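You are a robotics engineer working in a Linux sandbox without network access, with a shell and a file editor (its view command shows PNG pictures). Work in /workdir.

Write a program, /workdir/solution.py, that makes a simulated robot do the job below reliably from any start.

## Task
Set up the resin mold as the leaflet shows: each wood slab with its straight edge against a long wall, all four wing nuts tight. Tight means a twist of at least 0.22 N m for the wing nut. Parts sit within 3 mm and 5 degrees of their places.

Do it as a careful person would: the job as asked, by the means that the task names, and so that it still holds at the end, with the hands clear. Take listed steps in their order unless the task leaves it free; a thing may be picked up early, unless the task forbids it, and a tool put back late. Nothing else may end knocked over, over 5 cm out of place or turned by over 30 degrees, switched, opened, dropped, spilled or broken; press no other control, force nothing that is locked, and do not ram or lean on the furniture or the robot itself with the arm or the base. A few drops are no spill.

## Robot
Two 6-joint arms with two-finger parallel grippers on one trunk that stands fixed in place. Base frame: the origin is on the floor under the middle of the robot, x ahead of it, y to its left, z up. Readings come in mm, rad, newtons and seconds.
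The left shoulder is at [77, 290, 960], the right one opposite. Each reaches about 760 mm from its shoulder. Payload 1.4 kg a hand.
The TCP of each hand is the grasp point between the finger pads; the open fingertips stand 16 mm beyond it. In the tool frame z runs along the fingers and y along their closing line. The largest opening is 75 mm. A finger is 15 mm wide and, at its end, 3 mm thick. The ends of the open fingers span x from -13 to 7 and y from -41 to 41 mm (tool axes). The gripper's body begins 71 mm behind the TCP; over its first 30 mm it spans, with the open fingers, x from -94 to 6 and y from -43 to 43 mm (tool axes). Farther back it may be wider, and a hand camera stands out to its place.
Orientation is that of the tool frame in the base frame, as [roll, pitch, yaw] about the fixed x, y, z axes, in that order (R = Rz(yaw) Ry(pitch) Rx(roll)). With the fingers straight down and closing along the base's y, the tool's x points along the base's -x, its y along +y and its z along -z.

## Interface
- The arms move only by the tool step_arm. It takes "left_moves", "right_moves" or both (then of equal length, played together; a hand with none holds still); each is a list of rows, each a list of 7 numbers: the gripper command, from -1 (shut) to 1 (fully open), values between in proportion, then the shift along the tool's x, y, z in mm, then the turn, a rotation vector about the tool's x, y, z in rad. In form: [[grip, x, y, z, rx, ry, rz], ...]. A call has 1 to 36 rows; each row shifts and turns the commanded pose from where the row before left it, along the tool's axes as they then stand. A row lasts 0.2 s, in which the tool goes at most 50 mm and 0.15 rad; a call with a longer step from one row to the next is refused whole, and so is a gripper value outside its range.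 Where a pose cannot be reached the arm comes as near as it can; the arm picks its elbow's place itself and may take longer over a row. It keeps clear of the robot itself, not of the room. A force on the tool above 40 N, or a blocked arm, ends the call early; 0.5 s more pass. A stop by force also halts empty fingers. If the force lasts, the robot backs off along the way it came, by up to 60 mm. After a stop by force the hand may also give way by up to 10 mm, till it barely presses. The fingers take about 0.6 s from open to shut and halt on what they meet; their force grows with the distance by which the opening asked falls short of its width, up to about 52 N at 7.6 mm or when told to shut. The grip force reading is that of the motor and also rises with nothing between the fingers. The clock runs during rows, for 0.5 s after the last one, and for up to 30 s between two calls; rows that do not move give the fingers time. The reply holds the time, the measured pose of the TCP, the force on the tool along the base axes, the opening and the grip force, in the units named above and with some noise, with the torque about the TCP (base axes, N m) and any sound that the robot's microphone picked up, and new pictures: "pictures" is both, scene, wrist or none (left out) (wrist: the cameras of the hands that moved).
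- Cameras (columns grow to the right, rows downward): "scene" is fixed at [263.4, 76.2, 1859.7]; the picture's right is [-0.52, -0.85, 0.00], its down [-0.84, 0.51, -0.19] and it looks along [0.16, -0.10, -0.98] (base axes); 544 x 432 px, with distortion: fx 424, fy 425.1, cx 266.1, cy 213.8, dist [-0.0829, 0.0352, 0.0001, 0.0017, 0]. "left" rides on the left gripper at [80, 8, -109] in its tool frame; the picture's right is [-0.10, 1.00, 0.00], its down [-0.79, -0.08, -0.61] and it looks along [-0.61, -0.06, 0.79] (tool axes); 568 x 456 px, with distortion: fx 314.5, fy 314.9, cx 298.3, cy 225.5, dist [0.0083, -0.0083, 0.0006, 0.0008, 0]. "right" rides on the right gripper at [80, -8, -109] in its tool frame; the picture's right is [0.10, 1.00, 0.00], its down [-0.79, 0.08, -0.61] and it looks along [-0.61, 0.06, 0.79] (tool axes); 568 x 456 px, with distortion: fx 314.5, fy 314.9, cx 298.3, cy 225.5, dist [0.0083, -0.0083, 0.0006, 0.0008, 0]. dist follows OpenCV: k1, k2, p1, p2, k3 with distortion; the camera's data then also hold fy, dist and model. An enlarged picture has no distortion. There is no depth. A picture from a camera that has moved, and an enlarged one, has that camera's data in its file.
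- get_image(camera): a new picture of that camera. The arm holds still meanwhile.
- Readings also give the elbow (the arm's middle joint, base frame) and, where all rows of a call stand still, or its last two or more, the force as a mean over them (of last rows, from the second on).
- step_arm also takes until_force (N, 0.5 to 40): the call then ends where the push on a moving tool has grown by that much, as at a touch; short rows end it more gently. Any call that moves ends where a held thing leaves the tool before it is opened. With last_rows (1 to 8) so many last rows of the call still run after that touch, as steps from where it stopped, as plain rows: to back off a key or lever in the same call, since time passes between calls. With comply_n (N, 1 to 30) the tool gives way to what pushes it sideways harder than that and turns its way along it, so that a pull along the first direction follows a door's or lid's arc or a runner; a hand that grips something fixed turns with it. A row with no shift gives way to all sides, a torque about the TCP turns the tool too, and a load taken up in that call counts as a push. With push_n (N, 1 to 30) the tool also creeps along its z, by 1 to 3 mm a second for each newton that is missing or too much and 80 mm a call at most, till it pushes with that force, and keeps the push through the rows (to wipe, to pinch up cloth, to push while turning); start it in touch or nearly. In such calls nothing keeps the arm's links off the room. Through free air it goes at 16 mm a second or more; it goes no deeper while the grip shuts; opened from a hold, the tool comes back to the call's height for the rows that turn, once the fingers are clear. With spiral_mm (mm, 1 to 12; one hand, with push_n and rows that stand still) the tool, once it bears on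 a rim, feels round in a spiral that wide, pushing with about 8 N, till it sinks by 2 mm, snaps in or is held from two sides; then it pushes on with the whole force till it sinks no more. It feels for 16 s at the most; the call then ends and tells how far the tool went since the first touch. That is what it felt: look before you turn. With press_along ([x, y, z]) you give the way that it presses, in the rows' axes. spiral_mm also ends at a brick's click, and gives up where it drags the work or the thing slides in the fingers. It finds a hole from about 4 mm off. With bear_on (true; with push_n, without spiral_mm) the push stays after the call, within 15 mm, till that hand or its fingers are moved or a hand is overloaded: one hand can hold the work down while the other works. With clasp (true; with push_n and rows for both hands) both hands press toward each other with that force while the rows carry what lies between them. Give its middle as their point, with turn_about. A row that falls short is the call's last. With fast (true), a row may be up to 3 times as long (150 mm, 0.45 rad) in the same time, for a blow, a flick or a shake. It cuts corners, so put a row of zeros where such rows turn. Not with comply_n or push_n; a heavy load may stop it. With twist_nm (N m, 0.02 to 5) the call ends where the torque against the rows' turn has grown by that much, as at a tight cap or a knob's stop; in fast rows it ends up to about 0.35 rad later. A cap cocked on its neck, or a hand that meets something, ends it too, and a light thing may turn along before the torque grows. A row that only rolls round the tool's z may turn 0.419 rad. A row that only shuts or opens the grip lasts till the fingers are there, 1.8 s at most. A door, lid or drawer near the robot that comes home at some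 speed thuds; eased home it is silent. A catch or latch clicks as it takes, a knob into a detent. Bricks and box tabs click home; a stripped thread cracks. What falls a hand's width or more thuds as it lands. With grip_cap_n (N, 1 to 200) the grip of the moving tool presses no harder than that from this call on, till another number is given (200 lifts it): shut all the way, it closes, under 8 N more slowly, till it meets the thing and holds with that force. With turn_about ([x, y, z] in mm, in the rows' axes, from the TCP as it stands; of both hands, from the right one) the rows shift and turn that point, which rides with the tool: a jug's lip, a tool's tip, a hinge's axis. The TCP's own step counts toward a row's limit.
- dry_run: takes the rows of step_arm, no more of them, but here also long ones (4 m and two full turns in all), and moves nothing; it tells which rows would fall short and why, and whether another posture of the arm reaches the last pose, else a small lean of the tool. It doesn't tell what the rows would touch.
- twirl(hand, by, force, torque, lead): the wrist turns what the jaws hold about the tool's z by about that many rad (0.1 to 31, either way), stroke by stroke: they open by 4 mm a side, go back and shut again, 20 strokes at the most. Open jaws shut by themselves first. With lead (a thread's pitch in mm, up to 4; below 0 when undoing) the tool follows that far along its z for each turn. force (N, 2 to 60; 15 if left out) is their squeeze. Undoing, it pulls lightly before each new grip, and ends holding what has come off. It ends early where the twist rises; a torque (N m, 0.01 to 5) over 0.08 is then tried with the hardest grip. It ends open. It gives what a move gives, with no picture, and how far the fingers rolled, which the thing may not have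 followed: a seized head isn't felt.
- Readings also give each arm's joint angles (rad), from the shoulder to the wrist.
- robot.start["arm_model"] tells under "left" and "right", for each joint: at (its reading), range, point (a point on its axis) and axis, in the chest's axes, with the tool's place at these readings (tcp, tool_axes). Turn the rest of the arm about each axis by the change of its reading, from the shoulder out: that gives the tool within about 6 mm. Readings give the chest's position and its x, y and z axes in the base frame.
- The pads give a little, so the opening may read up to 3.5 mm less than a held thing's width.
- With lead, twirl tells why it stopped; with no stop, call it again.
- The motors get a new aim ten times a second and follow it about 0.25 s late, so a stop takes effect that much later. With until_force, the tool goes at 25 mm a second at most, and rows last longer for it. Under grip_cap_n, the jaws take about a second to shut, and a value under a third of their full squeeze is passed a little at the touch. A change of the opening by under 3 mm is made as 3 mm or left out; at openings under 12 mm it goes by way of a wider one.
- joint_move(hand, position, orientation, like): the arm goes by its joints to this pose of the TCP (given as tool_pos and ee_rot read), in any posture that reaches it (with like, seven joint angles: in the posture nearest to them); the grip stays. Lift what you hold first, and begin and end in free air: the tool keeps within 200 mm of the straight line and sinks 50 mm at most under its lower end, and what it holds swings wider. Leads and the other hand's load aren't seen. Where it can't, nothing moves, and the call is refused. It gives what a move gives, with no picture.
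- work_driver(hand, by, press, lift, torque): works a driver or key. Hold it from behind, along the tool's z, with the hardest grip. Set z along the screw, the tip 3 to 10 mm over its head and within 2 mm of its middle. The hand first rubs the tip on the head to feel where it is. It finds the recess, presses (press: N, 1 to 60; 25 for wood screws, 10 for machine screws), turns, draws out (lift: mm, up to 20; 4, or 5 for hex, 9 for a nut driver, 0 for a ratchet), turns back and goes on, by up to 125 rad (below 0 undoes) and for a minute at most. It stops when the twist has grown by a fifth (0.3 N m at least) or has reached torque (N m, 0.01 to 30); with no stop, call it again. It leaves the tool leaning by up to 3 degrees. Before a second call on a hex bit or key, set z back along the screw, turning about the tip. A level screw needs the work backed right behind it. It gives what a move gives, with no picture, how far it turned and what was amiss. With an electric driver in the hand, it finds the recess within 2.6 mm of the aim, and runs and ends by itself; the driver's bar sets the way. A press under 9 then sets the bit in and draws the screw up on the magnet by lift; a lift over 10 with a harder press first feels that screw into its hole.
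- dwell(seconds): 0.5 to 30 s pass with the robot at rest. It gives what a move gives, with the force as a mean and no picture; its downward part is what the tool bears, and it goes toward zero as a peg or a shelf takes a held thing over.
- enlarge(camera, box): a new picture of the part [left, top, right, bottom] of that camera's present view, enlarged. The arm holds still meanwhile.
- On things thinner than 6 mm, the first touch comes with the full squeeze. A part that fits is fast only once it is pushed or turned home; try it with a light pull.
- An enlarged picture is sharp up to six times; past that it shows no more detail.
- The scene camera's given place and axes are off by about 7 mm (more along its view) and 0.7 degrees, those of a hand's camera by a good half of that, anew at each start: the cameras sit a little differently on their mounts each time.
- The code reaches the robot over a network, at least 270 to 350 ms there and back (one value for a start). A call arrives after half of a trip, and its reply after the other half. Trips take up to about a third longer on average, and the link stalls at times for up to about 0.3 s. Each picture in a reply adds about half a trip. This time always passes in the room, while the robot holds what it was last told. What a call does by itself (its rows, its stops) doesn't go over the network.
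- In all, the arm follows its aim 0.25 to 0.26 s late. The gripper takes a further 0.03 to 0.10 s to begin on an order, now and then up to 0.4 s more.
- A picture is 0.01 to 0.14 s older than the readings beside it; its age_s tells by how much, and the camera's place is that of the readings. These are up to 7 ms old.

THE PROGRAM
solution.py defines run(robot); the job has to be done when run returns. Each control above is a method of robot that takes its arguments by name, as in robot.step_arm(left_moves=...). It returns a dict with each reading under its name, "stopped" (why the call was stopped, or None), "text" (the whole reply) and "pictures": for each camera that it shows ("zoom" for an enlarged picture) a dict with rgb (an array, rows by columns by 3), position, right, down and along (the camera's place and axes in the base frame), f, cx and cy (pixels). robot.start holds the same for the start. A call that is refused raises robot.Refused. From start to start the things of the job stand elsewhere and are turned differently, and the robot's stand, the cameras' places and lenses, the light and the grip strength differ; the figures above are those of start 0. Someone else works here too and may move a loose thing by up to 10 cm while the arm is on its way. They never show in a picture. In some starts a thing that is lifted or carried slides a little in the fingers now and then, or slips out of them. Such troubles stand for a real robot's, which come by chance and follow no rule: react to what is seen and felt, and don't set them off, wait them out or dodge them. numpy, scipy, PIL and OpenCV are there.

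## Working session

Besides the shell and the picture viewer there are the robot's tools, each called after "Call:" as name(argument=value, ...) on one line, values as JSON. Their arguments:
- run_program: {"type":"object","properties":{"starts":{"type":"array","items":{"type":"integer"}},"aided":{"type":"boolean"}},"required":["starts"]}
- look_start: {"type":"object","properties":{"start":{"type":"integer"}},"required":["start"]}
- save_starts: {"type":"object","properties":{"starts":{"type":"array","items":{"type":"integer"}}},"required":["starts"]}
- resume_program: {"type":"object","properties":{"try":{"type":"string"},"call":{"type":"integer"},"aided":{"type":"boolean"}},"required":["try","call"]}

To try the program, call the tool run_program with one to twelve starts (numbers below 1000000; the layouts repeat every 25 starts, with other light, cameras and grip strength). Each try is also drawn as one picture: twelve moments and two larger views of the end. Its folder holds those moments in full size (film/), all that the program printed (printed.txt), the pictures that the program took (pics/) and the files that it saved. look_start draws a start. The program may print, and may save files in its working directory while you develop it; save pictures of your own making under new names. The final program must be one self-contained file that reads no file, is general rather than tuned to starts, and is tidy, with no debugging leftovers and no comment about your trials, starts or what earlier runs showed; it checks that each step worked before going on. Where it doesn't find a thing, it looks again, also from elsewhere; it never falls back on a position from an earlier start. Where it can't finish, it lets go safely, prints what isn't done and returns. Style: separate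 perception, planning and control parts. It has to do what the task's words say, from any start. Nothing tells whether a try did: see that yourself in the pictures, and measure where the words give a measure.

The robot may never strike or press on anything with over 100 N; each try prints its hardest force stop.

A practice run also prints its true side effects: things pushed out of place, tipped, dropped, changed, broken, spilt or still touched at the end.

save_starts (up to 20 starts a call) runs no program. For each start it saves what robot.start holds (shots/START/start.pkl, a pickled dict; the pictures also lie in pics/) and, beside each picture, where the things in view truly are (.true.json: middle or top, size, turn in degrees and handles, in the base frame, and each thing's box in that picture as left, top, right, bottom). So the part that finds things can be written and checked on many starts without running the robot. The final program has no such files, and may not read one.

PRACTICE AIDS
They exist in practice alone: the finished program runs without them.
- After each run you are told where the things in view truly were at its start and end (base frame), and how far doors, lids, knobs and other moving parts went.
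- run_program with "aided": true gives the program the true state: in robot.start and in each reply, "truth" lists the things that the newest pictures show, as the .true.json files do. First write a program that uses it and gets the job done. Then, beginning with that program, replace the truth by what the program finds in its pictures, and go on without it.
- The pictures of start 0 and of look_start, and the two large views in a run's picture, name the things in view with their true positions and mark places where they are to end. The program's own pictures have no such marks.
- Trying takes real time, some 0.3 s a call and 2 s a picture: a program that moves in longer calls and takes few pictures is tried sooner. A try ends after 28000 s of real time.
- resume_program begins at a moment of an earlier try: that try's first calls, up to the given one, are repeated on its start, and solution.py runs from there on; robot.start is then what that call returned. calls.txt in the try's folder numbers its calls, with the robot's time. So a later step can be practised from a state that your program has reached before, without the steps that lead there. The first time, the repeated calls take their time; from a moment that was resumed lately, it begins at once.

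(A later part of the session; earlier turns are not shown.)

View /workdir/runs/048_start159/film.png

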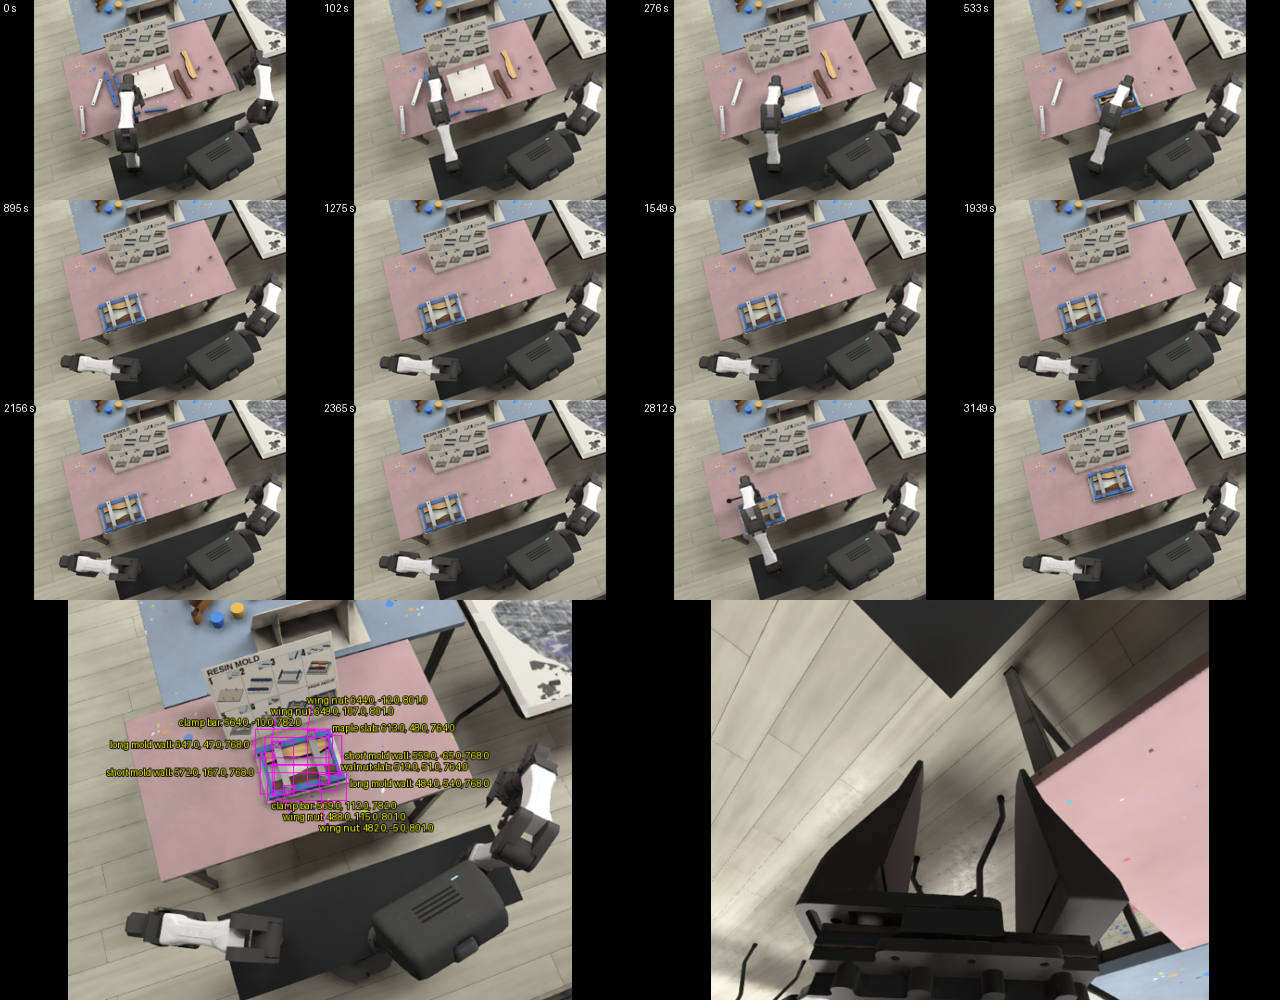

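```bash
cd /workdir && awk '{print $1,$2,$4}' runs/048_start159/calls.txt | awk 'BEGIN{p="";n=0}{ if($3==p){n++} else { if(p!="") printf "%s@%s(%ss)x%d ", p, a, t, n; p=$3; a=$1; t=$2; n=1}} END{printf "%s@%s x%d\n",p,a,n}' | fold -w 220; ls runs/048_start159/pics | wc -l; ls runs/048_start159/film
```

```text
step_arm@1(3.5s)x2 get_image@3(6.5s)x2 enlarge@5(7.7s)x3 step_arm@8(38.8s)x237 enlarge@245(647.9s)x1 step_arm@246(649.8s)x12 enlarge@258(682.3s)x1 step_arm@259(684.3s)x12 enlarge@271(715.0s)x1 step_arm@272(720.0s)x8 enla
rge@280(748.5s)x1 step_arm@281(753.6s)x8 enlarge@289(781.9s)x1 step_arm@290(784.0s)x14 enlarge@304(819.9s)x1 step_arm@305(830.2s)x2 enlarge@307(834.8s)x1 step_arm@308(836.7s)x12 enlarge@320(869.1s)x1 step_arm@321(871.0s)
x13 get_image@334(894.8s)x1 enlarge@335(895.3s)x3 step_arm@338(913.5s)x1 enlarge@339(914.0s)x1 step_arm@340(916.0s)x10 get_image@350(933.1s)x1 enlarge@351(933.7s)x3 get_image@354(948.1s)x1 enlarge@355(948.6s)x3 step_arm@
358(966.0s)x12 enlarge@370(1059.6s)x1 step_arm@371(1061.6s)x14 enlarge@385(1096.2s)x1 step_arm@386(1098.2s)x10 enlarge@396(1125.6s)x1 step_arm@397(1130.5s)x8 enlarge@405(1158.5s)x1 step_arm@406(1161.0s)x9 enlarge@415(119
3.3s)x1 step_arm@416(1198.4s)x12 enlarge@428(1228.0s)x1 step_arm@429(1236.8s)x2 enlarge@431(1240.4s)x1 step_arm@432(1242.3s)x11 get_image@443(1275.1s)x1 enlarge@444(1275.7s)x3 get_image@447(1291.3s)x1 enlarge@448(1291.8s
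)x3 step_arm@451(1315.0s)x1 enlarge@452(1315.6s)x1 dwell@453(1317.5s)x1 get_image@454(1317.9s)x1 enlarge@455(1318.5s)x1 step_arm@456(1335.8s)x4 enlarge@460(1346.5s)x1 step_arm@461(1348.4s)x11 get_image@472(1381.2s)x1 enl
arge@473(1381.8s)x3 get_image@476(1396.5s)x1 enlarge@477(1397.3s)x3 step_arm@480(1417.4s)x12 enlarge@492(1515.2s)x1 step_arm@493(1517.1s)x11 get_image@504(1549.4s)x1 enlarge@505(1549.9s)x3 get_image@508(1564.0s)x1 enlarg
e@509(1564.7s)x3 step_arm@512(1587.3s)x15 enlarge@527(1714.3s)x1 dwell@528(1715.9s)x1 get_image@529(1716.3s)x1 enlarge@530(1716.7s)x1 step_arm@531(1734.7s)x4 get_image@535(1741.6s)x1 enlarge@536(1742.1s)x3 get_image@539(
1759.7s)x1 enlarge@540(1760.2s)x3 step_arm@543(1783.0s)x12 enlarge@555(1894.1s)x1 dwell@556(1895.7s)x1 get_image@557(1896.1s)x1 enlarge@558(1896.6s)x1 step_arm@559(1914.1s)x4 get_image@563(1921.0s)x1 enlarge@564(1921.7s)
x3 get_image@567(1938.8s)x1 enlarge@568(1939.3s)x3 step_arm@571(1961.6s)x16 enlarge@587(2113.6s)x1 dwell@588(2115.2s)x1 get_image@589(2115.6s)x1 enlarge@590(2116.1s)x1 step_arm@591(2133.3s)x4 get_image@595(2140.0s)x1 enl
arge@596(2140.5s)x3 get_image@599(2156.3s)x1 enlarge@600(2156.9s)x3 step_arm@603(2180.3s)x12 enlarge@615(2299.6s)x1 step_arm@616(2301.7s)x12 dwell@628(2328.5s)x1 get_image@629(2328.9s)x1 step_arm@630(2345.6s)x1 get_image
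@631(2346.0s)x1 enlarge@632(2346.5s)x3 get_image@635(2364.6s)x1 enlarge@636(2365.2s)x3 step_arm@639(2387.8s)x12 enlarge@651(2494.7s)x1 step_arm@652(2497.3s)x12 get_image@664(2533.5s)x1 enlarge@665(2534.0s)x3 step_arm@668
(2561.6s)x1 enlarge@669(2562.2s)x1 step_arm@670(2564.3s)x6 dwell@676(2574.0s)x1 get_image@677(2574.3s)x1 step_arm@678(2580.5s)x6 dwell@684(2590.0s)x1 get_image@685(2590.3s)x1 step_arm@686(2606.3s)x1 enlarge@687(2606.9s)x
1 step_arm@688(2608.8s)x14 enlarge@702(2650.9s)x1 step_arm@703(2652.8s)x4 dwell@707(2659.5s)x1 get_image@708(2659.8s)x1 step_arm@709(2668.4s)x7 enlarge@716(2694.0s)x1 step_arm@717(2701.8s)x9 enlarge@726(2739.8s)x1 step_a
rm@727(2742.2s)x10 enlarge@737(2785.5s)x1 step_arm@738(2792.0s)x8 enlarge@746(2827.7s)x1 step_arm@747(2834.9s)x9 enlarge@756(2852.4s)x1 step_arm@757(2873.3s)x1 enlarge@758(2873.8s)x1 step_arm@759(2875.9s)x8 get_image@767
(2890.7s)x1 enlarge@768(2891.2s)x3 step_arm@771(2918.2s)x1 enlarge@772(2918.8s)x1 step_arm@773(2920.8s)x11 enlarge@784(2941.1s)x1 step_arm@785(2943.1s)x9 enlarge@794(2974.2s)x1 step_arm@795(2977.5s)x11 enlarge@806(3021.2
s)x1 step_arm@807(3027.7s)x8 enlarge@815(3063.1s)x1 step_arm@816(3065.7s)x13 enlarge@829(3108.1s)x1 step_arm@830 x17
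804
00_0s.png
01_102s.png
02_276s.png
03_533s.png
04_895s.png
05_1275s.png
06_1549s.png
07_1939s.png
08_2156s.png
09_2365s.png
10_2812s.png
11_3149s.png
```

```bash
cd /workdir && cat src/i_job.py
```

```text
# ======================================================================================
# The job
# ======================================================================================
SLAB_GAP = 14.0  # room for a finger between a slab and its wall
ENTRY = {LONG_WALL: STUD_TOP - PLATE_TOP, SHORT_WALL: WALL_HEIGHT, WALNUT: WALL_HEIGHT, MAPLE: WALL_HEIGHT,
         BAR: STUD_TOP - PLATE_TOP - WALL_HEIGHT, NUT: STUD_TOP - BAR_TOP}
MOST_TRIES = 8


class Job(Handler):
    """The leaflet's steps in their order."""

    def __init__(self, robot):
        super().__init__(robot)
        self.home, self.done, self.trouble = None, 0, None

    def steps(self):
        yield "finding the parts", self.explore
        yield "the near long wall", functools.partial(self.mount, LONG_WALL, NEAR_WALL)
        yield "the far long wall", functools.partial(self.mount, LONG_WALL, FAR_WALL)
        for place in SHORT_WALL_PLACES:
            yield "a short wall", functools.partial(self.mount, SHORT_WALL, place)
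        for shape, place in SLAB_PLACES.items():
            yield f"the {shape.name}", functools.partial(self.mount, shape, slid(place, 0, SLAB_GAP, 0))
            yield f"the {shape.name} against its wall", functools.partial(self.close_gap, shape)
        for place in BAR_PLACES:
            yield "a clamp bar", functools.partial(self.mount, BAR, place)
        for place in NUT_PLACES:
            yield "a wing nut", functools.partial(self.fasten, place)
        yield "putting the mold back", lambda: self.move_base(self.home, 26)

    def explore(self):
        sight = self.survey()
        if self.base.parent is None:
            self.search(BASE)
        if self.base.parent is None:
            raise Mishap("the base was not found")
        self.calibrate()
        self.world.find_outline(sight)
        self.world.find_leaflet(sight)
        self.home = self.base.pose

    # ---- making room ----
    def berth(self):
        """Where the base is to be while parts are fitted."""
        berth = near_berth(self.world, self.base.pose[1, 3])
        return self.base.pose if berth is None else berth

    def move_base(self, goal, slack=14.0):
        """Slides the base to within slack mm of the goal, once nothing lies in its way."""
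        for _ in range(8):
            if apart(goal, self.base.pose) < slack:
                return
            if self.world.lost():
                self.survey()
            zone = swept_zone(self.base.pose, goal)
            in_the_way = in_zone(self.world, zone)
            if in_the_way:
                self.carry_off(in_the_way, zone)
            else:
                self.tow(goal, 0.43 * slack)
        raise Mishap("the base did not get to its place")

    def carry_off(self, bodies, zone):
        plan = self.pick(bodies, [], [zone])
        if plan is not None:
            self.set_down(plan.arm, plan.place)

    def make_way(self, body):
        """Does something about a part that no hand can take: moves what is too near it, or pulls it nearer."""
        world, zone = self.world, surround(body.shape, body.pose, 45)
        for other in in_zone(world, zone):
            if (other is not body and holds(self.arms, Relief(world, [other]), body.pose, grasps(body.shape))
                    and plan_transfer(world, self.arms, other, [], [zone])):
                return self.carry_off([other], zone)
        boxed_in = holds(self.arms, Relief(world, world.group(self.base)), body.pose, grasps(body.shape))
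        berth = plan_retreat(world, self.arms, body) if boxed_in else None
        return self.rake(body) if berth is None else self.tow(berth)

    # ---- the steps ----
    def pick(self, bodies, goals, zones, arms=None):
        """Takes the part that is best carried toward a goal and returns the plan; else makes way and returns None."""
        plans = [plan_transfer(self.world, self.arms, body, goals, zones, arms) for body in bodies]
        plan = cheapest([(plan.cost, plan) for plan in plans if plan])
        if plan is not None:
            log('plan', plan.body.shape.name, plan.arm.name, plan.final, plan.cost, plan.body.pose[:2, 3], plan.place[:2, 3])
            plan.grasp.cost += 2  # if it fails, others come first
            self.take(plan.arm, plan.body, plan.grasp)
            plan.grasp.cost -= 2
        elif any(holds(self.arms, Relief(self.world), body.pose, grasps(body.shape)) for body in bodies):
            raise Mishap(f"there is no room to put the {bodies[0].shape.name} down")
        else:
            self.make_way(min(bodies, key=lambda body: body.pose[0, 3]))
        return plan

    def locate(self, shape):
        """Looks for what is lost; all over for a part that fell, and for one of this shape if no other is at hand."""
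        world = self.world
        if world.lost():
            self.survey()
        for kind in KIT:
            if any(body.fallen or (kind is shape and not world.loose(shape)) for body in world.lost(kind)):
                self.search(kind)
        if not world.loose(shape):
            raise Mishap(f"no loose {shape.name} was found")

    def stand_up(self, body, zone):
        """Does the next thing that gets a lying part back on its underside."""
        nut, giver = body.shape.kind is NUT, self.arms[int(body.pose[1, 3] < 0)]
        goals = tipped_up(self.world, body, [zone]) if nut else meeting_poses(self.world, giver, body.shape)
        plan = self.pick([body], goals, [zone], None if nut else [giver])
        if plan is not None:
            finish = self.set_down if not plan.final else self.tip_up if nut else self.hand_over
            finish(plan.arm, plan.place)

    def fetch(self, shape, places, arms=None):
        """Gets a part into a hand that can bring it to one of the places on the base; returns the plan and which."""
        for _ in range(8):
            self.locate(shape)
            zone, goals = swept_zone(self.base.pose, self.berth()), [self.base.pose @ place for place in places]
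            on_the_mold = in_zone(self.world, surround(BASE, self.base.pose, -4))
            upright = [body for body in self.world.loose(shape) if body.shape is shape]
            if on_the_mold:
                self.carry_off(on_the_mold, zone)
            elif not upright:
                self.stand_up(self.world.loose(shape)[0], zone)
            elif (plan := self.pick(upright, goals, [zone], arms)) is not None:
                if plan.final:
                    return plan, next(place for place, goal in zip(places, goals) if goal is plan.place)
                self.set_down(plan.arm, plan.place)
        raise Mishap(f"no way was found to bring a {shape.name}")

    def mount(self, shape, place):
        if self.world.mounted(LONG_WALL) and norm(difference(self.berth(), self.base.pose) * [1, 0, 0, 0, 0, 100]) > 40:
            self.move_base(self.berth())
        plan, local = self.fetch(shape, [place @ flat(0, 0, 0, turn) for turn in np.arange(0, 6, shape.period)])
        self.insert(plan.arm, local, ENTRY[shape])
        self.leave_mounted(plan.arm, local, release_opening(plan.grasp))

    def close_gap(self, shape):
        slab, x = self.world.mounted(shape)[0], 0.0
        for _ in range(4):
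            self.nudge(slab, x)
            off = self.offset(slab, SLAB_PLACES[shape])
            if off[1] + abs(off[5]) * shape.length / 2 < 1.6:
                return
            x = 40 * np.sign(off[5]) * (abs(off[5]) > 0.004)
        raise Mishap(f"the {shape.name} does not lie against its wall")

    def fasten(self, place):
        """Puts a nut on the stud unless one is there, and turns it till it is tight."""
        if screwing_strain(self.arms, self.base.pose) > 1.3:
            self.move_base(screwing_berth(self.world, self.arms))
        stud = self.base.pose @ place
        arm = min(self.arms, key=lambda arm: plan_strokes(arm.hand, stud)[0])
        middle = plan_strokes(arm.hand, stud)[1]
        nut = next((nut for nut in self.world.mounted(NUT) if norm(self.offset(nut, place)[:2]) < 20), None)
        if nut is None:
            nut = self.start_nut(arm, place, middle + np.pi / 2)
        else:
            arm.order = ROUND_WINGS
            self.go_over(arm, self.round_hub(nut, middle), 30)
            self.watch_nut(arm, nut)
            if nut.support < 0.5:
                self.world.lose(nut)
                raise Mishap("the nut is no longer on its stud")
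            self.lower(arm, self.round_hub(nut, self.along_wings(nut, middle)), NUT.top + 5)
        self.screw(arm, nut, middle)
        self.let_go(arm, ROUND_WINGS)
        self.rise(arm)
        self.watch_nut(arm, nut)
        if self.offset(nut, place)[2] > 2.5:
            raise Mishap("the nut is not down on its bar")

    def start_nut(self, arm, place, yaw):
        """Brings a nut onto the stud's tip, with the tool at this yaw, and keeps hold of it."""
        nut = self.fetch(NUT, [place @ flat(0, 0, 0, yaw + turn) for turn in (0, np.pi)], [arm])[0].body
        local = place @ flat(0, 0, 0, yaw + yaw_of(pose(DOWN) @ nut.state))
        self.insert(arm, local, ENTRY[NUT])
        on_tip = raised(local, self.offset(nut, local)[2])
        self.world.attach(nut, self.base, on_tip, spread([0.2, 0.2, 0.7], [0.3, 0.3, 3]))
        arm.load = None
        return nut

    def persist(self, step):
        """Tries a step till it works; tells whether it did."""
        for attempt in range(MOST_TRIES):
            try:
                if attempt:
                    self.free_hands()
                step()
                return True
            except Exception as trouble:  # whatever it was, the next try begins from free hands
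                self.trouble = trouble
                log('MISHAP', trouble if isinstance(trouble, Mishap) else traceback.format_exc())
        return False

    def withdraw(self):
        self.free_hands()
        for arm in self.arms:
            self.park(arm)

    def work(self):
        steps = list(self.steps())
        while self.done < len(steps):
            checkpoint(self, '%02d' % self.done); log('STEP', self.done, steps[self.done][0])
            if not self.persist(steps[self.done][1]):
                print(f"Not done, as {self.trouble}:", ", ".join(name for name, _ in steps[self.done:]))
                break
            self.done += 1
        if not self.persist(self.withdraw):
            print(f"Not done, as {self.trouble}: drawing the hands back")


def run(robot):
    Job(robot).work()
```

```bash
cd /workdir && ls runs/048_start159/pics | grep png | sed -n '130,402p' | tr '\n' ' ' | fold -w 220; cat dev/mon.py
```

```text
384_zoom.png 385_right.png 386_zoom.png 390_right.png 391_right.png 395_right.png 397_scene.png 398_zoom.png 399_zoom.png 400_zoom.png 401_scene.png 402_zoom.png 403_zoom.png 404_zoom.png 405_left.png 406_left.png 407_le
ft.png 408_left.png 409_left.png 411_left.png 412_left.png 413_left.png 415_right.png 416_right.png 417_right.png 419_zoom.png 425_right.png 426_right.png 431_right.png 433_left.png 434_zoom.png 438_left.png 439_left.png
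 440_left.png 441_left.png 445_left.png 446_zoom.png 454_left.png 455_zoom.png 465_left.png 466_zoom.png 478_left.png 479_zoom.png 481_right.png 483_zoom.png 487_right.png 488_right.png 493_right.png 495_scene.png 496_zo
om.png 497_zoom.png 498_zoom.png 499_scene.png 500_zoom.png 501_zoom.png 502_zoom.png 503_right.png 504_zoom.png 506_right.png 507_zoom.png 510_right.png 511_right.png 512_zoom.png 516_right.png 517_right.png 523_right.p
ng 525_scene.png 526_zoom.png 527_zoom.png 528_zoom.png 529_scene.png 530_zoom.png 531_zoom.png 532_zoom.png 533_left.png 534_left.png 535_left.png 536_left.png 537_left.png 538_left.png 539_left.png 541_left.png 543_rig
ht.png 544_right.png 545_right.png 546_zoom.png 550_right.png 551_right.png 556_right.png 558_scene.png 559_zoom.png 560_zoom.png 561_zoom.png 562_scene.png 563_zoom.png 564_zoom.png 565_zoom.png 566_left.png 567_left.pn
g 568_left.png 569_left.png 570_left.png 571_left.png 572_left.png 574_left.png 576_right.png 577_right.png 578_right.png 579_right.png 580_right.png 581_right.png 582_zoom.png 584_right.png 585_zoom.png 589_right.png 59
1_scene.png 592_zoom.png 593_zoom.png 594_zoom.png 595_scene.png 596_zoom.png 597_zoom.png 598_zoom.png 599_left.png 600_left.png 601_left.png 602_left.png 603_left.png 604_left.png 605_left.png 606_left.png 609_right.pn
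g 610_right.png 611_right.png 612_zoom.png 614_right.png 615_zoom.png 618_right.png 620_scene.png 621_zoom.png 622_zoom.png 623_zoom.png 624_scene.png 625_zoom.png 626_zoom.png 627_zoom.png 628_left.png 629_left.png 630_
left.png 631_left.png 632_left.png 633_left.png 634_left.png 635_left.png 638_right.png 639_right.png 640_right.png 641_right.png 642_right.png 643_right.png 644_right.png 645_zoom.png 647_right.png 648_zoom.png 651_righ
t.png 653_scene.png 654_zoom.png 655_zoom.png 656_zoom.png 657_scene.png 658_zoom.png 659_zoom.png 660_zoom.png 661_left.png 662_left.png 663_left.png 664_left.png 665_left.png 666_left.png 667_left.png 668_left.png 670_
right.png 671_right.png 673_right.png 674_zoom.png 680_right.png 681_right.png 686_right.png 688_right.png 690_scene.png 691_zoom.png 692_zoom.png 693_zoom.png 694_scene.png 695_zoom.png 696_zoom.png 697_zoom.png 698_lef
t.png 699_left.png 700_left.png 701_left.png 702_left.png 703_left.png 704_left.png 705_left.png 707_right.png 708_right.png 709_right.png 711_zoom.png 716_right.png 717_right.png 722_right.png 724_scene.png 725_zoom.png
 726_zoom.png 727_zoom.png 728_right.png 729_zoom.png 735_right.png 737_right.png 738_right.png 743_right.png 745_right.png 746_right.png 747_zoom.png 753_right.png 754_right.png 759_right.png 761_left.png 762_zoom.png 7
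66_left.png 768_left.png 771_left.png 772_left.png 773_left.png 776_left.png 777_zoom.png 786_left.png 787_zoom.png 797_left.png 798_zoom.png 807_left.png 808_zoom.png 817_left.png 818_zoom.png 819_left.png 820_zoom.png 
827_left.png 829_scene.png 830_zoom.png 831_zoom.png 832_zoom.png 833_left.png 834_zoom.png 838_left.png 839_left.png 844_left.png 845_left.png 846_zoom.png 850_left.png 851_left.png 852_left.png 855_left.png 856_zoom.pn
g 867_left.png 868_zoom.png 877_left.png 878_zoom.png 891_left.png 892_zoom.png 893_left.png 905_left.png 908_left.png import sys,cv2,numpy as np
# mon.py out cols scale files...
out,cols,sc=sys.argv[1],int(sys.argv[2]),float(sys.argv[3])
ims=[]
for f in sys.argv[4:]:
    im=cv2.imread(f); im=cv2.resize(im,None,fx=sc,fy=sc,interpolation=cv2.INTER_AREA if sc<1 else cv2.INTER_CUBIC)
    cv2.putText(im,f.split('/')[-1][:-4],(4,14),0,0.45,(0,255,255),1); ims.append(im)
H=max(i.shape[0] for i in ims);W=max(i.shape[1] for i in ims)
ims=[np.pad(i,((0,H-i.shape[0]),(0,W-i.shape[1]),(0,0))) for i in ims]
while len(ims)%cols: ims.append(np.zeros((H,W,3),np.uint8))
cv2.imwrite('/workdir/view/'+out+'.png',np.vstack([np.hstack(ims[i:i+cols]) for i in range(0,len(ims),cols)]))
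```

```bash
cd /workdir/runs/048_start159/pics && python /workdir/dev/mon.py s159a 5 0.5 384_zoom.png 386_zoom.png 391_right.png 395_right.png 397_scene.png 503_right.png 504_zoom.png 507_zoom.png 512_zoom.png 523_right.png 546_zoom.png 556_right.png 581_right.png 582_zoom.png 585_zoom.png 611_right.png 612_zoom.png 615_zoom.png 645_zoom.png 648_zoom.png 674_zoom.png 688_right.png 711_zoom.png 729_zoom.png 747_zoom.png
```

```text
(no output)
```

View /workdir/view/s159a.png

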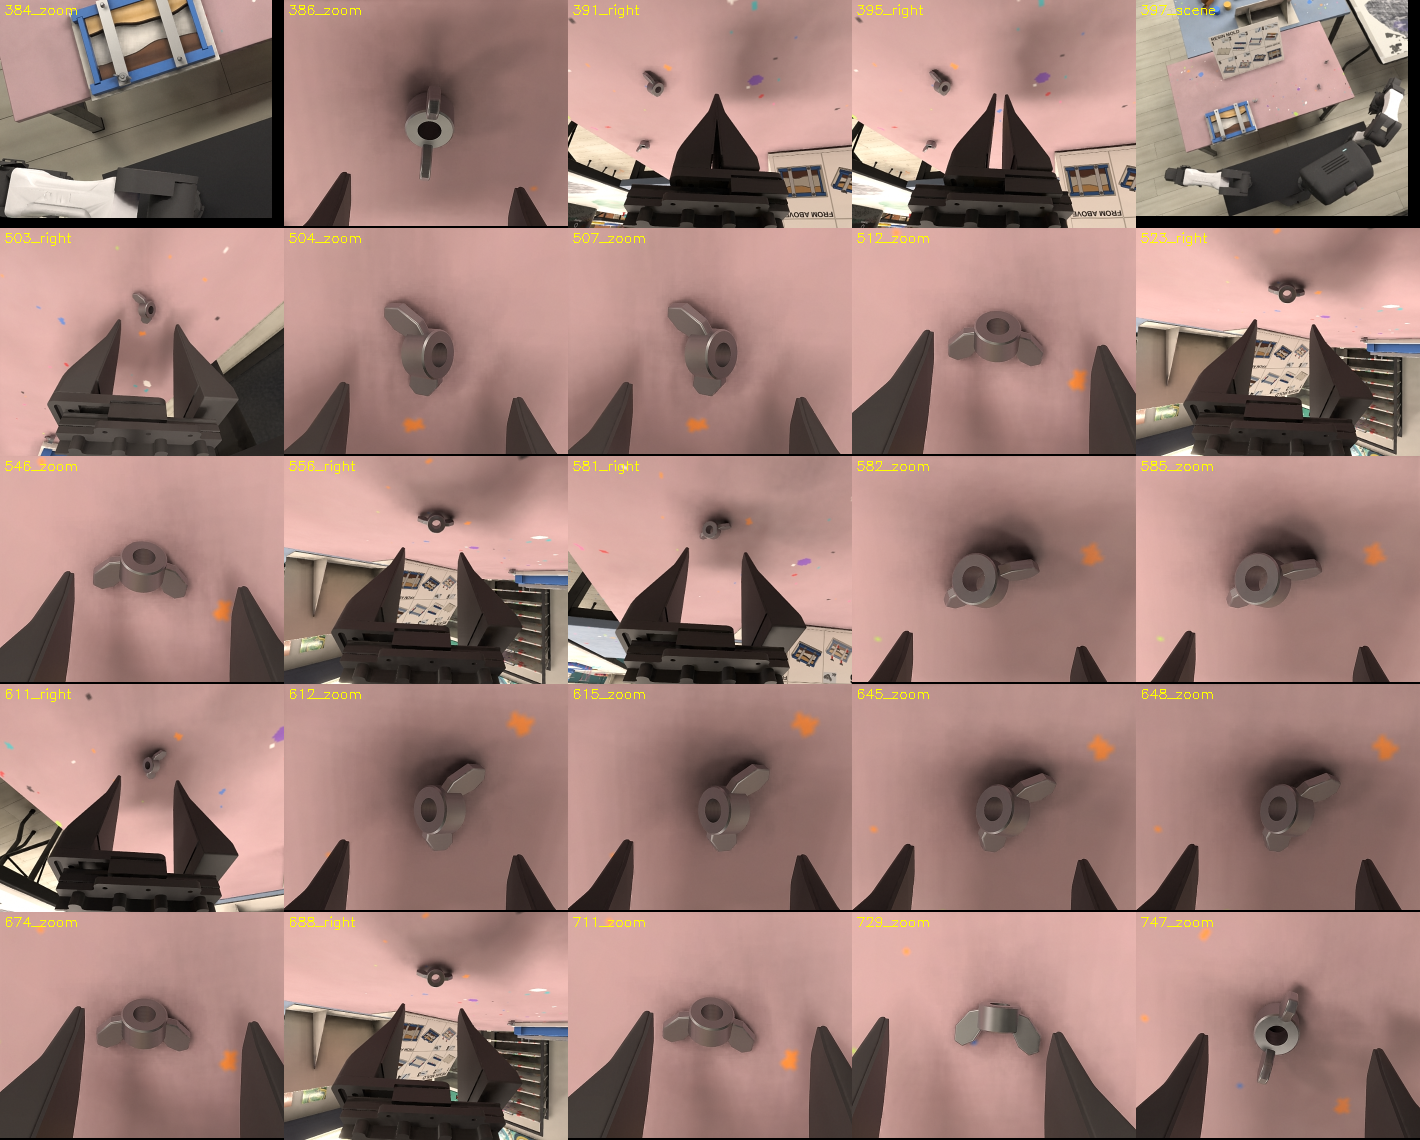

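```bash
cd /workdir/runs/048_start159/pics && python /workdir/dev/mon.py s159b 4 0.62 511_right.png 516_right.png 517_right.png 523_right.png 545_right.png 550_right.png 551_right.png 556_right.png 673_right.png 680_right.png 681_right.png 686_right.png 716_right.png 717_right.png 722_right.png 728_right.png; cd /workdir; grep -n "def tip_up" -A40 src/*.py | head -90; grep -n "def tipped_up" -A30 src/*.py
```

```text
src/h_handling.py:209:    def tip_up(self, arm, place):
src/h_handling.py-210-        """Lets go of a lying nut in a pose from which it drops onto its underside."""
src/h_handling.py-211-        nut = arm.load
src/h_handling.py-212-        self.world.attach(nut, arm.hand, inv(arm.pose) @ nut.upright_pose, 2 * IN_HAND)
src/h_handling.py-213-        place, nut.shape = place @ nut.shape.upright, NUT
src/h_handling.py-214-        self.set_down(arm, place)
src/h_handling.py-215-
src/h_handling.py-216-    def back_off(self, arm, opening):
src/h_handling.py-217-        self.let_go(arm, opening)
src/h_handling.py-218-        arm.move(slid(arm.pose, z=-60), pace=20)
src/h_handling.py-219-
src/h_handling.py-220-    def hand_over(self, giver, place):
src/h_handling.py-221-        """Passes a lying part to the other hand, which sets it on the table a quarter turn more upright."""
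src/h_handling.py-222-        body, taker = giver.load, next(arm for arm in self.arms if arm is not giver)
src/h_handling.py-223-        self.go_over(giver, giver.carrying(place), 0)
src/h_handling.py-224-        self.check_load(giver)
src/h_handling.py-225-        grasp = plan_handover(giver, taker)
src/h_handling.py-226-        if grasp is None:
src/h_handling.py-227-            raise Mishap(f"the other hand cannot take the {body.shape.name}")
src/h_handling.py-228-        tool, taker.order = body.upright_pose @ grasp.tool, grasp.opening
src/h_handling.py-229-        taker.travel(route(taker.hand, Relief(self.world), taker.points(), slid(tool, z=-70)))
src/h_handling.py-230-        try:
src/h_handling.py-231-            taker.move(slid(tool, z=-35), pace=20)
src/h_handling.py-232-            taker.move(tool, pace=10, learn=0)
src/h_handling.py-233-            log('  meet', deg6(taker.miss(tool)), grasp.tool[0, 3])
src/h_handling.py-234-            self.grip(taker, body, grasp, body.upright_pose)
src/h_handling.py-235-        except Mishap:
src/h_handling.py-236-            self.back_off(taker, grasp.opening)
src/h_handling.py-237-            self.park(taker)
src/h_handling.py-238-            raise
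src/h_handling.py-239-        self.world.belief.loosen(body, 2 * IN_HAND)
src/h_handling.py-240-        self.back_off(giver, giver.opening + 10)
src/h_handling.py-241-        self.park(giver)
src/h_handling.py-242-        self.put_away(taker)
src/h_handling.py-243-        if body.shape.righted is None:
src/h_handling.py-244-            self.world.lose(body)  # which way round it stands has to be seen anew
src/h_handling.py-245-
src/h_handling.py-246-    def rake(self, body):
src/h_handling.py-247-        """Pulls a part that is out of reach nearer."""
src/h_handling.py-248-        plan = plan_rake(self.world, self.arms, body)
src/h_handling.py-249-        if plan is None:
src/f_planning.py:238:def tipped_up(world, nut, zones):
src/f_planning.py-239-    """Poses on the free table in which a lying nut is tipped up so far that it drops onto its underside."""
src/f_planning.py-240-    tipped = pose(rot_y(-rad(68)))
src/f_planning.py-241-    tipped = raised(tipped, -min(apply(tipped, solid.corners)[:, 2].min() for solid in nut.shape.extras))
src/f_planning.py-242-    places = free_places(world, Relief(world, [nut], zones), nut.shape)[::7]
src/f_planning.py-243-    return [place @ tipped for place in sorted(places, key=lambda place: norm((place - nut.pose)[:2, 3]))]
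src/f_planning.py-244-
src/f_planning.py-245-
src/f_planning.py-246-def meeting_poses(world, giver, shape):
src/f_planning.py-247-    """Poses of a lying long part, in the air between the arms, with the side to come up toward the other arm."""
src/f_planning.py-248-    side = SIDE[giver.name]
src/f_planning.py-249-    meeting = pose(rot_x(-side * np.pi / 4) @ rot_z(np.pi * (side > 0)), (380, 0, world.level + 130))
src/f_planning.py-250-    return [meeting @ flat(0, 0, 0, turn) for turn in np.arange(0, 6, shape.period)]
src/f_planning.py-251-
src/f_planning.py-252-
src/f_planning.py-253-def plan_handover(giver, taker):
src/f_planning.py-254-    """The grasp in which the taker best takes the giver's lying part by its other two sides."""
src/f_planning.py-255-    frame, shape, options = giver.load.upright_pose, giver.load.shape.righted, []
src/f_planning.py-256-    for grasp in grasps(shape):
src/f_planning.py-257-        tool, points = frame @ grasp.tool, apply(grasp.tool, hand_points(round(grasp.opening)))
src/f_planning.py-258-        if clearance(hand_solids(round(giver.opening + 10)), apply(inv(giver.pose) @ frame, points)) > 9:
src/f_planning.py-259-            options.append((grasp.cost + strain(taker.hand, tool) + strain(taker.hand, slid(tool, z=-70)), grasp))
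src/f_planning.py-260-    return cheapest(options)
src/f_planning.py-261-
src/f_planning.py-262-
src/f_planning.py-263-def plan_rake(world, arms, body):
src/f_planning.py-264-    """For a long part out of reach: an arm, and the poses between which its open fingers pull the part nearer."""
src/f_planning.py-265-    relief, others, options = Relief(world), Relief(world, [body]), []
src/f_planning.py-266-    offsets, leans = np.linspace(-0.4, 0.4, 9), rad([15, 25, 35, 42, 48])
src/f_planning.py-267-    for arm, side, offset, lean in itertools.product(arms, (-1, 1), offsets, leans):
src/f_planning.py-268-        rotation = rot_z(side * np.pi / 2) @ rot_y(-lean) @ DOWN
```

View /workdir/view/s159b.png

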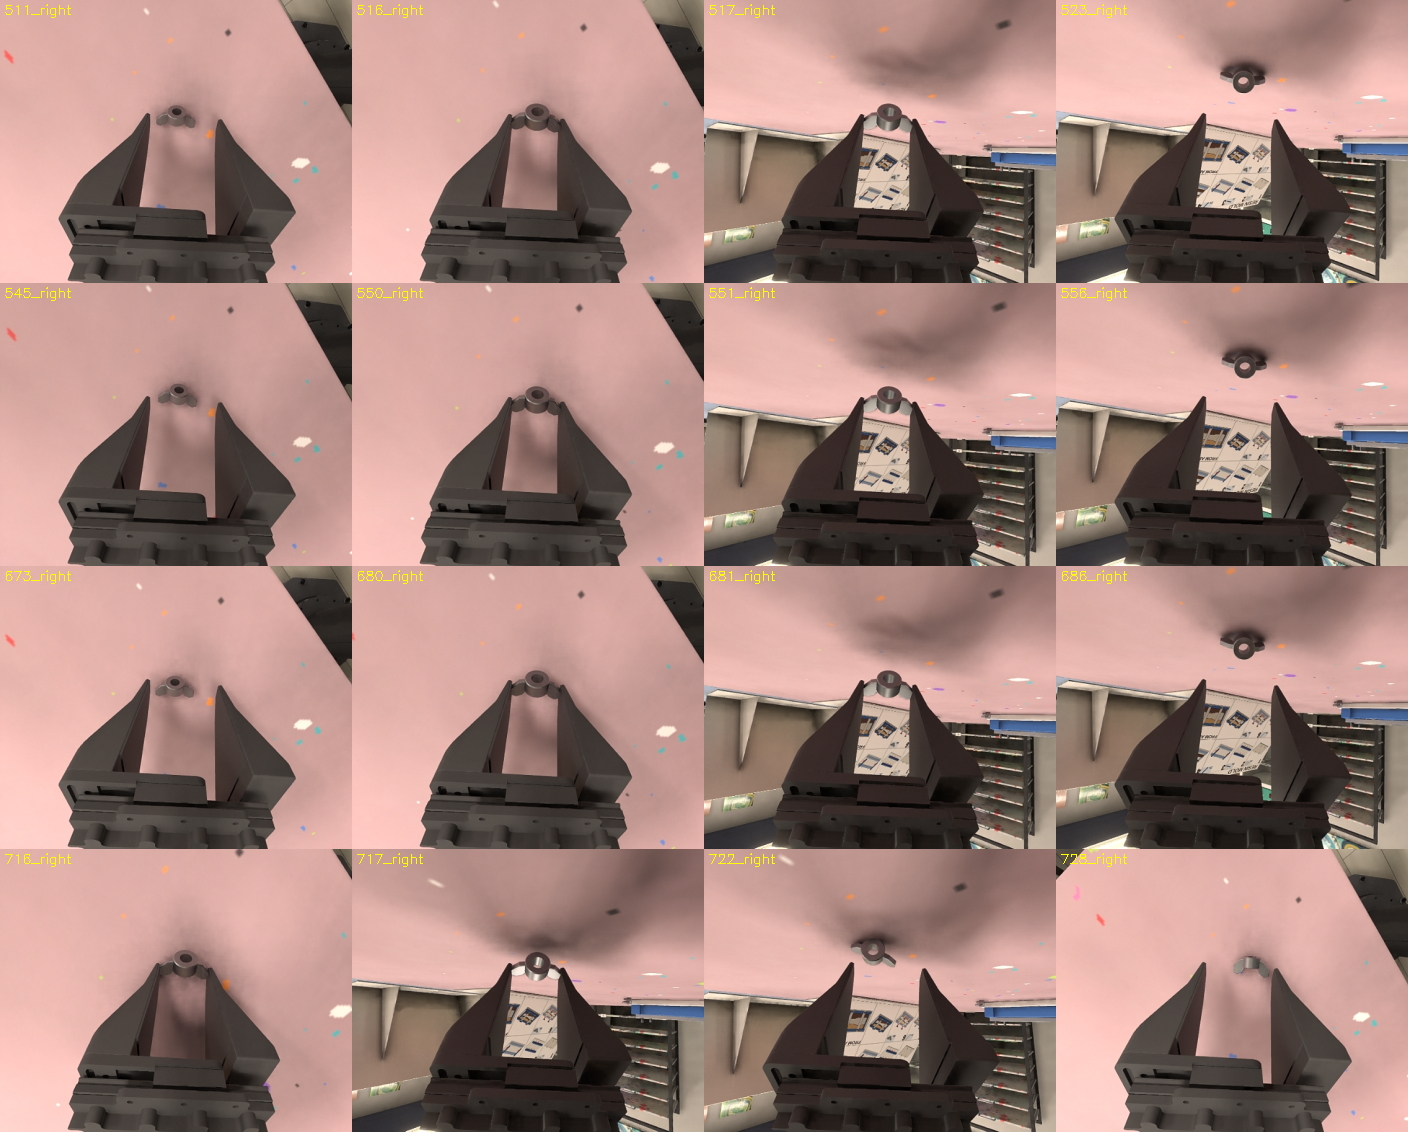

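```bash
cd /workdir && sed -n 1,168p src/b_models.py; sed -n 245,330p src/b_models.py
```

```text
# ======================================================================================
# Models of the parts
# ======================================================================================
STUD_X, STUD_Y, STUD_RADIUS, STUD_TOP = 60.0, 81.0, 4.0, 65.0
STUDS = [(sx * STUD_X, sy * STUD_Y) for sy in (-1, 1) for sx in (-1, 1)]
PLATE_TOP, WALL_HEIGHT = 15.0, 26.0
NOTCH_X, NOTCH_WIDTH, NOTCH_DEPTH = 116.0, 13.2, 5.0
FEET, FOOT_RADIUS, FOOT_HEIGHT = (-52.5, 52.5), 7.5, 8.0  # under a clamp bar
BARK = 2.2  # by how much a slab's underside is wider than its top
# An edge bounds the top face, bounds the part's hue, has its darker side inside, or none of these.
FACE_EDGE, HUE_EDGE, DARK_EDGE, ANY_EDGE = range(4)


class Shape:
    """A part as the cameras see it: a top face with holes, over a solid body.

    Its x runs along its length and its z up from its underside; fingertips grip it down to the tip height.
    A part on its side or back has a shape of its own: kind is then its usual shape, righted the one that a
    quarter turn toward that gives, and upright the pose of the righted shape in this one's axes.
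    """
    slack = 0.6  # pixels by which an edge may show off its place
    lookalike = 0.11  # by how much it must fit better than the usual shape does, to be believed

    def __init__(self, name, colour, outline, height, tip_height, holes=(), footprint=None, period=2 * np.pi,
                 righted=None, upright=np.eye(4)):
        self.name, self.colour, self.height, self.tip_height, self.period = name, colour, height, tip_height, period
        self.kind, self.righted, self.upright = righted.kind if righted else self, righted, upright
        self.outline, self.holes = np.asarray(outline, float), holes
        self.footprint = self.outline if footprint is None else footprint
        self.length, self.width = np.ptp(self.footprint, axis=0)
        self.extras = self.make_extras()
        self.solids = [Solid(prism(self.footprint, 0, height))] + self.extras
        self.top = max(solid.corners[:, 2].max() for solid in self.solids)
        self.rim, self.outward = self.make_rim()
        self.face = self.make_face()
        self.sole = at_height(along_line([*self.footprint, self.footprint[0]], 6.0)[0], 0)
        self.underside = np.vstack([self.sole, self.sole * 0.4])

    def make_extras(self):
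        """The solids that stand out of the body."""
        return []

    def make_rim(self):
        points, directions = along_line([*self.outline, self.outline[0]], 1.5)
        normals = directions[:, ::-1] * [1, -1]
        ring = circle(0, 0, 1, 28)
        for x, y, radius in self.holes:
            points, normals = np.vstack([points, ring * radius + [x, y]]), np.vstack([normals, -ring])
        return at_height(points, self.height), at_height(normals, 0)

    def make_face(self):
        step = max(1.2, np.sqrt(self.length * self.width / 250))
        xs, ys = (np.arange(-size / 2 + step / 2, size / 2, step) for size in (self.length, self.width))
        contour = self.outline.astype(np.float32)
        inside = [(x, y) for x in xs for y in ys
                  if cv2.pointPolygonTest(contour, (x, y), True) > 1.0
                  and all(np.hypot(x - hx, y - hy) > r + 1.0 for hx, hy, r in self.holes)]
        return at_height(inside, self.height)

    def sides(self, x):
        """Where the two long sides are that pads at this x meet."""
        points = along_line([*self.footprint, self.footprint[0]], 1.0)[0]
        ys = points[np.abs(points[:, 0] - x) < 7, 1]
        return ys.min(), ys.max()

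    def edges(self, eye):
        """Points on the edges that show from the eye, with their directions, outward ways and kinds."""
        shown = np.ones(len(self.rim), bool)
        for solid in self.extras:
            shown &= ~solid.hides(eye, self.rim, 0.7)
        return self.rim[shown], np.cross(UP, self.outward[shown]), self.outward[shown], np.full(shown.sum(), FACE_EDGE)


def joined(*edge_sets):
    return tuple(np.concatenate(column) for column in zip(*edge_sets))


def placed(edges, frame):
    points, directions, outward, kinds = edges
    return apply(frame, points), directions @ frame[:3, :3].T, outward @ frame[:3, :3].T, kinds


def unhidden(edges, eye, solids):
    shown = ~np.any([solid.hides(eye, edges[0], -0.3) for solid in solids], axis=0)
    return [column[shown] for column in edges]


def ring_edges(x, radius, kind):
    """A circle in the plane of the underside."""
    outward = at_height(circle(0, 0, 1, round(6 * radius)), 0)
    return radius * outward + [x, 0, 0], np.cross(UP, outward), outward, np.full(len(outward), kind)


def post_sides(x, y, radius, heights, eye, kind):
    """The two edges of an upright cylinder, seen from the eye."""
    ray = np.array([x, y]) - eye[:2]
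    across = np.array([-ray[1], ray[0], 0]) / norm(ray)
    heights = heights if norm(ray) > 5 * radius else heights[:0]
    outward = np.repeat([across, -across], len(heights), axis=0)
    points = np.c_[np.tile([x, y], (len(outward), 1)), np.tile(heights, 2)] + radius * outward
    return points, np.tile(UP, (len(points), 1)), outward, np.full(len(points), kind)


class BaseShape(Shape):
    def make_extras(self):
        return [Solid(prism(circle(x, y, STUD_RADIUS), PLATE_TOP, STUD_TOP)) for x, y in STUDS]

    def edges(self, eye):
        heights = np.arange(PLATE_TOP + 4, STUD_TOP - 2.5, 1.5)
        return joined(super().edges(eye), *(post_sides(x, y, 3.85, heights, eye, DARK_EDGE) for x, y in STUDS))


class BevelledShape(Shape):
    """A block whose top edges are bevelled."""
    BEVEL, slack = 1.0, 1.3

    def edges(self, eye):
        shoulder = self.rim + self.BEVEL * (self.outward - UP)
        distance = norm(eye - shoulder, axis=1, keepdims=True)
        side, bevel = (((eye - shoulder) / distance * way).sum(axis=1, keepdims=True)
                       for way in (self.outward, self.outward + UP))
        blurred = side * self.height < 0.003 * distance  # so narrow a side shows as one edge
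        foot = shoulder * np.where(blurred, [1, 1, 0.5], [1, 1, 0])
        outer = np.where(side > 0, foot, np.where(bevel > 0, shoulder, self.rim))
        return joined((outer, np.cross(UP, self.outward), self.outward, np.full(len(outer), HUE_EDGE)),
                      [column[side[:, 0] > 0.15] for column in super().edges(eye)])


class NutShape(Shape):
    HUB_RADIUS, WING_THICKNESS = 9.0, 3.3
    WING = np.array([(9, 2.1), (13, 3.3), (18.9, 10.4), (18.9, 16.8), (15.2, 19.1), (10.5, 16.5), (6.7, 10.2)])

    def make_extras(self):
        half = self.WING_THICKNESS / 2
        return [Solid([(side * x, y, z) for x, z in self.WING for y in (-half, half)]) for side in (-1, 1)]

    def edges(self, eye):
        sets = [post_sides(0, 0, self.HUB_RADIUS, np.arange(1.5, 9, 1.0), eye, ANY_EDGE)]
        profile, directions = along_line(np.insert(self.WING, 1, 0, axis=1), 1.0)
        facets = directions[:, ::-1] * [1, 0, -1]
        for side, face in itertools.product((-1, 1), (-1, 1)):
            mirror = np.array([side, 1, 1])
            points = profile * mirror + [0, face * self.WING_THICKNESS / 2, 0]
            shown = (face * (eye - points)[:, 1] > 0) | (((eye - points) * facets * mirror).sum(axis=1) > 0)
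            sets.append((points[shown], directions[shown] * mirror, facets[shown] * mirror,
                         np.full(shown.sum(), ANY_EDGE)))
        return joined(super().edges(eye), unhidden(joined(*sets), eye, self.solids))


class LyingNutShape(Shape):
    """A nut on its side, its top toward x: rolled about its axis, which dips."""

    def __init__(self, roll, dip):
        upright = pose(rot_y(np.pi / 2 + dip) @ rot_z(np.pi / 2 + roll)) @ flat(0, 0, -10)
        lowest = min(apply(upright, solid.corners)[:, 2].min() for solid in NUT.solids)
        super().__init__(NUT.name, NUT.colour, rectangle(19.7, 36), 3.0, 1.1, righted=NUT,
                         upright=raised(upright, -lowest))

    def make_extras(self):
        return [Solid(apply(self.upright, solid.corners)) for solid in self.kind.solids]

    def edges(self, eye):
        eye = apply(inv(self.upright), eye)
        edges = joined(self.kind.edges(eye), *(ring_edges(0, radius, ANY_EDGE) for radius in (4.35, 8.7)))
        points, directions, outward, kinds = unhidden(edges, eye, self.kind.solids)
        return placed((points, directions, outward, np.full_like(kinds, ANY_EDGE)), self.upright)


    return [(-131.8, -10.8), (131.8, -10.8)] + half + [(-x, y) for x, y in half[::-1]]


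def slab_shape(name, widths):
    """A slab from its widths at even steps; the straight edge is on its -y side."""
    xs, edge = np.linspace(108.2, -108.2, len(widths)), -(max(widths) + BARK) / 2
    wavy = np.c_[xs, edge + np.array(widths[::-1])]
    straight = [(-108.2, edge), (108.2, edge)]
    return Shape(name + " slab", name, np.vstack([straight, wavy]), 18.0, 3.5,
                 footprint=np.vstack([straight, wavy + [0, BARK]]))


BASE = BaseShape("mold base", "white", rectangle(279.3, 199.3), PLATE_TOP - 0.3, None, period=np.pi)
LONG_WALL = Shape("long wall", "blue", long_wall_outline(), WALL_HEIGHT, 6.0,
                  holes=[(-STUD_X, 0, 4.4), (STUD_X, 0, 4.4)])
SHORT_WALL = BevelledShape("short wall", "blue", rectangle(147, 10), WALL_HEIGHT, 7.0, footprint=rectangle(149, 12),
                           period=np.pi)
WALNUT = slab_shape("walnut", [32.1, 30.9, 30.7, 31.8, 32.7, 33.4, 33.6, 34.1, 34.7, 36.6, 39.8, 43.0,
                               45.4, 46.2, 45.3, 43.3, 41.2, 39.8, 39.0, 38.3, 37.0, 35.4])
MAPLE = slab_shape("maple", [33.0, 36.4, 40.3, 43.0, 44.3, 44.4, 43.5, 42.7, 42.3, 42.2, 41.9, 40.8,
                             38.3, 34.8, 31.6, 29.8, 29.3, 30.4, 32.4, 34.2, 35.3, 35.8])
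BAR = Shape("clamp bar", "metal", rectangle(189.7, 23.6), 17.5, 6.0,
            holes=[(-STUD_Y, 0, 4.65), (STUD_Y, 0, 4.65)], period=np.pi)
NUT = NutShape("wing nut", "metal", circle(0, 0, 8.4, 32), 10.2, 2.5, holes=[(0, 0, 4.35)],
               footprint=circle(0, 0, NutShape.HUB_RADIUS, 16), period=np.pi)
BAR_ON_SIDE = LyingBarShape(outline=rectangle(189.7, 9.6), tip_height=8.0, **rolled(BAR, 23.8))
LYING = {LONG_WALL: [Shape(outline=rectangle(263.6, 25.6), tip_height=6.0, period=np.pi, **rolled(LONG_WALL, 21.8))],
         SHORT_WALL: [BevelledShape(outline=rectangle(147, 24), footprint=rectangle(149, 26), tip_height=2.5,
                                    period=np.pi, **rolled(SHORT_WALL, 12.0))],
         BAR: [BAR_ON_SIDE, UpturnedBarShape(outline=BAR.outline, holes=BAR.holes, tip_height=2.0, period=np.pi,
                                             **rolled(BAR_ON_SIDE, 9.6, BAR_ON_SIDE.height / 2))],
         NUT: [LyingNutShape(rad(roll), rad(dip)) for roll, dip in ((22, 0), (-22, 0), (0, 38))],
         **{shape.kind: [shape, UpturnedSlabShape(shape)] for shape in map(EdgewiseSlabShape, (WALNUT, MAPLE))}}
LEAFLET_WIDTH, LEAFLET_HEIGHT, LEAFLET_DEPTH, LEAFLET_SLOPE = 420.0, 265.0, 200.0, 0.53
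KIT = {BASE: 1, LONG_WALL: 2, SHORT_WALL: 2, MAPLE: 1, WALNUT: 1, BAR: 2, NUT: 4}

# Where the leaflet puts each part, in the base's axes: x to the robot's right, y away from it.
INNER_FACE, SLAB_TOP = STUD_Y - LONG_WALL.width / 2, PLATE_TOP + WALNUT.height
BAR_TOP = SLAB_TOP + BAR.height
NEAR_WALL, FAR_WALL = flat(0, -STUD_Y, PLATE_TOP), flat(0, STUD_Y, PLATE_TOP, np.pi)
SHORT_WALL_PLACES = [flat(side * NOTCH_X, 0, PLATE_TOP, np.pi / 2) for side in (-1, 1)]
SLAB_PLACES = {WALNUT: flat(0, WALNUT.width / 2 - INNER_FACE, PLATE_TOP),
               MAPLE: flat(0, INNER_FACE - MAPLE.width / 2, PLATE_TOP, np.pi)}
BAR_PLACES = [flat(side * STUD_X, 0, SLAB_TOP, np.pi / 2) for side in (-1, 1)]
NUT_PLACES = [flat(x, y, BAR_TOP) for x, y in STUDS]


# ======================================================================================
# Models of the hand and the arm
# ======================================================================================
SIDE = {"left": 1, "right": -1}
FULL_OPENING, FINGERTIP = 75.0, 16.0
DOWN = np.diag([-1.0, 1.0, -1.0])
UPPER_ARM, FOREARM, WRIST = 264.0, np.array([-60.0, 0.0, 245.0]), 74.0
TOOL = np.array([44.0, 0.0, 166.3])  # from the wrist's centre to the TCP, in the tool's axes
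# The joints: azimuth, shoulder, elbow, wrist pitch, wrist tilt, roll.
JOINT_LIMITS = np.array([[-2.5, -1.5, 0.3, -1.536, -1.53, -2.06], [2.5, 2.06, 3.05, 1.536, 1.53, 2.06]])


class FingerShape:
    """The outline of a fingertip, in the tool's axes with the pad at y = 0."""
    colour = "black"
    solids, face, slack = [], None, 0.6

    def __init__(self, side):
        self.name, mirror = "finger", [1, side, 1]
        lines = [([(4, 0, 16), (-6, 0, 16), (-9.5, 0, 12)], (0, -1, 0)),
                 ([(6, 0.7, 15.9), (6, 2.0, 15.9)], (1, 0, 1)),
                 ([(6, 2.7, 14.8), (6, 6.3, -4)], (0, 1, 0))]
        self.sets = []
        for corners, outward in lines:
            points, directions = along_line(np.array(corners) * mirror, 0.7)
            self.sets.append((points, directions, np.tile(np.array(outward) * mirror, (len(points), 1)),
                              np.full(len(points), DARK_EDGE)))

    def edges(self, _eye):
        return joined(*self.sets)


@functools.cache
def hand_solids(opening):
    """The fingers, the gripper's body and the camera, in the tool's axes."""
    sections = [box((-7, 6), (0, 3), [FINGERTIP]), box((-30, 7), (0, 8), [-9]), box((-58, 8), (0, 19), [-33]),
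                box((-100, 9), (0, 28), (-46, -64))]
    solids = [Solid(np.vstack(pair) * [1, side, 1] + [0, side * opening / 2, 0])
              for side in (-1, 1) for pair in zip(sections, sections[1:])]
```

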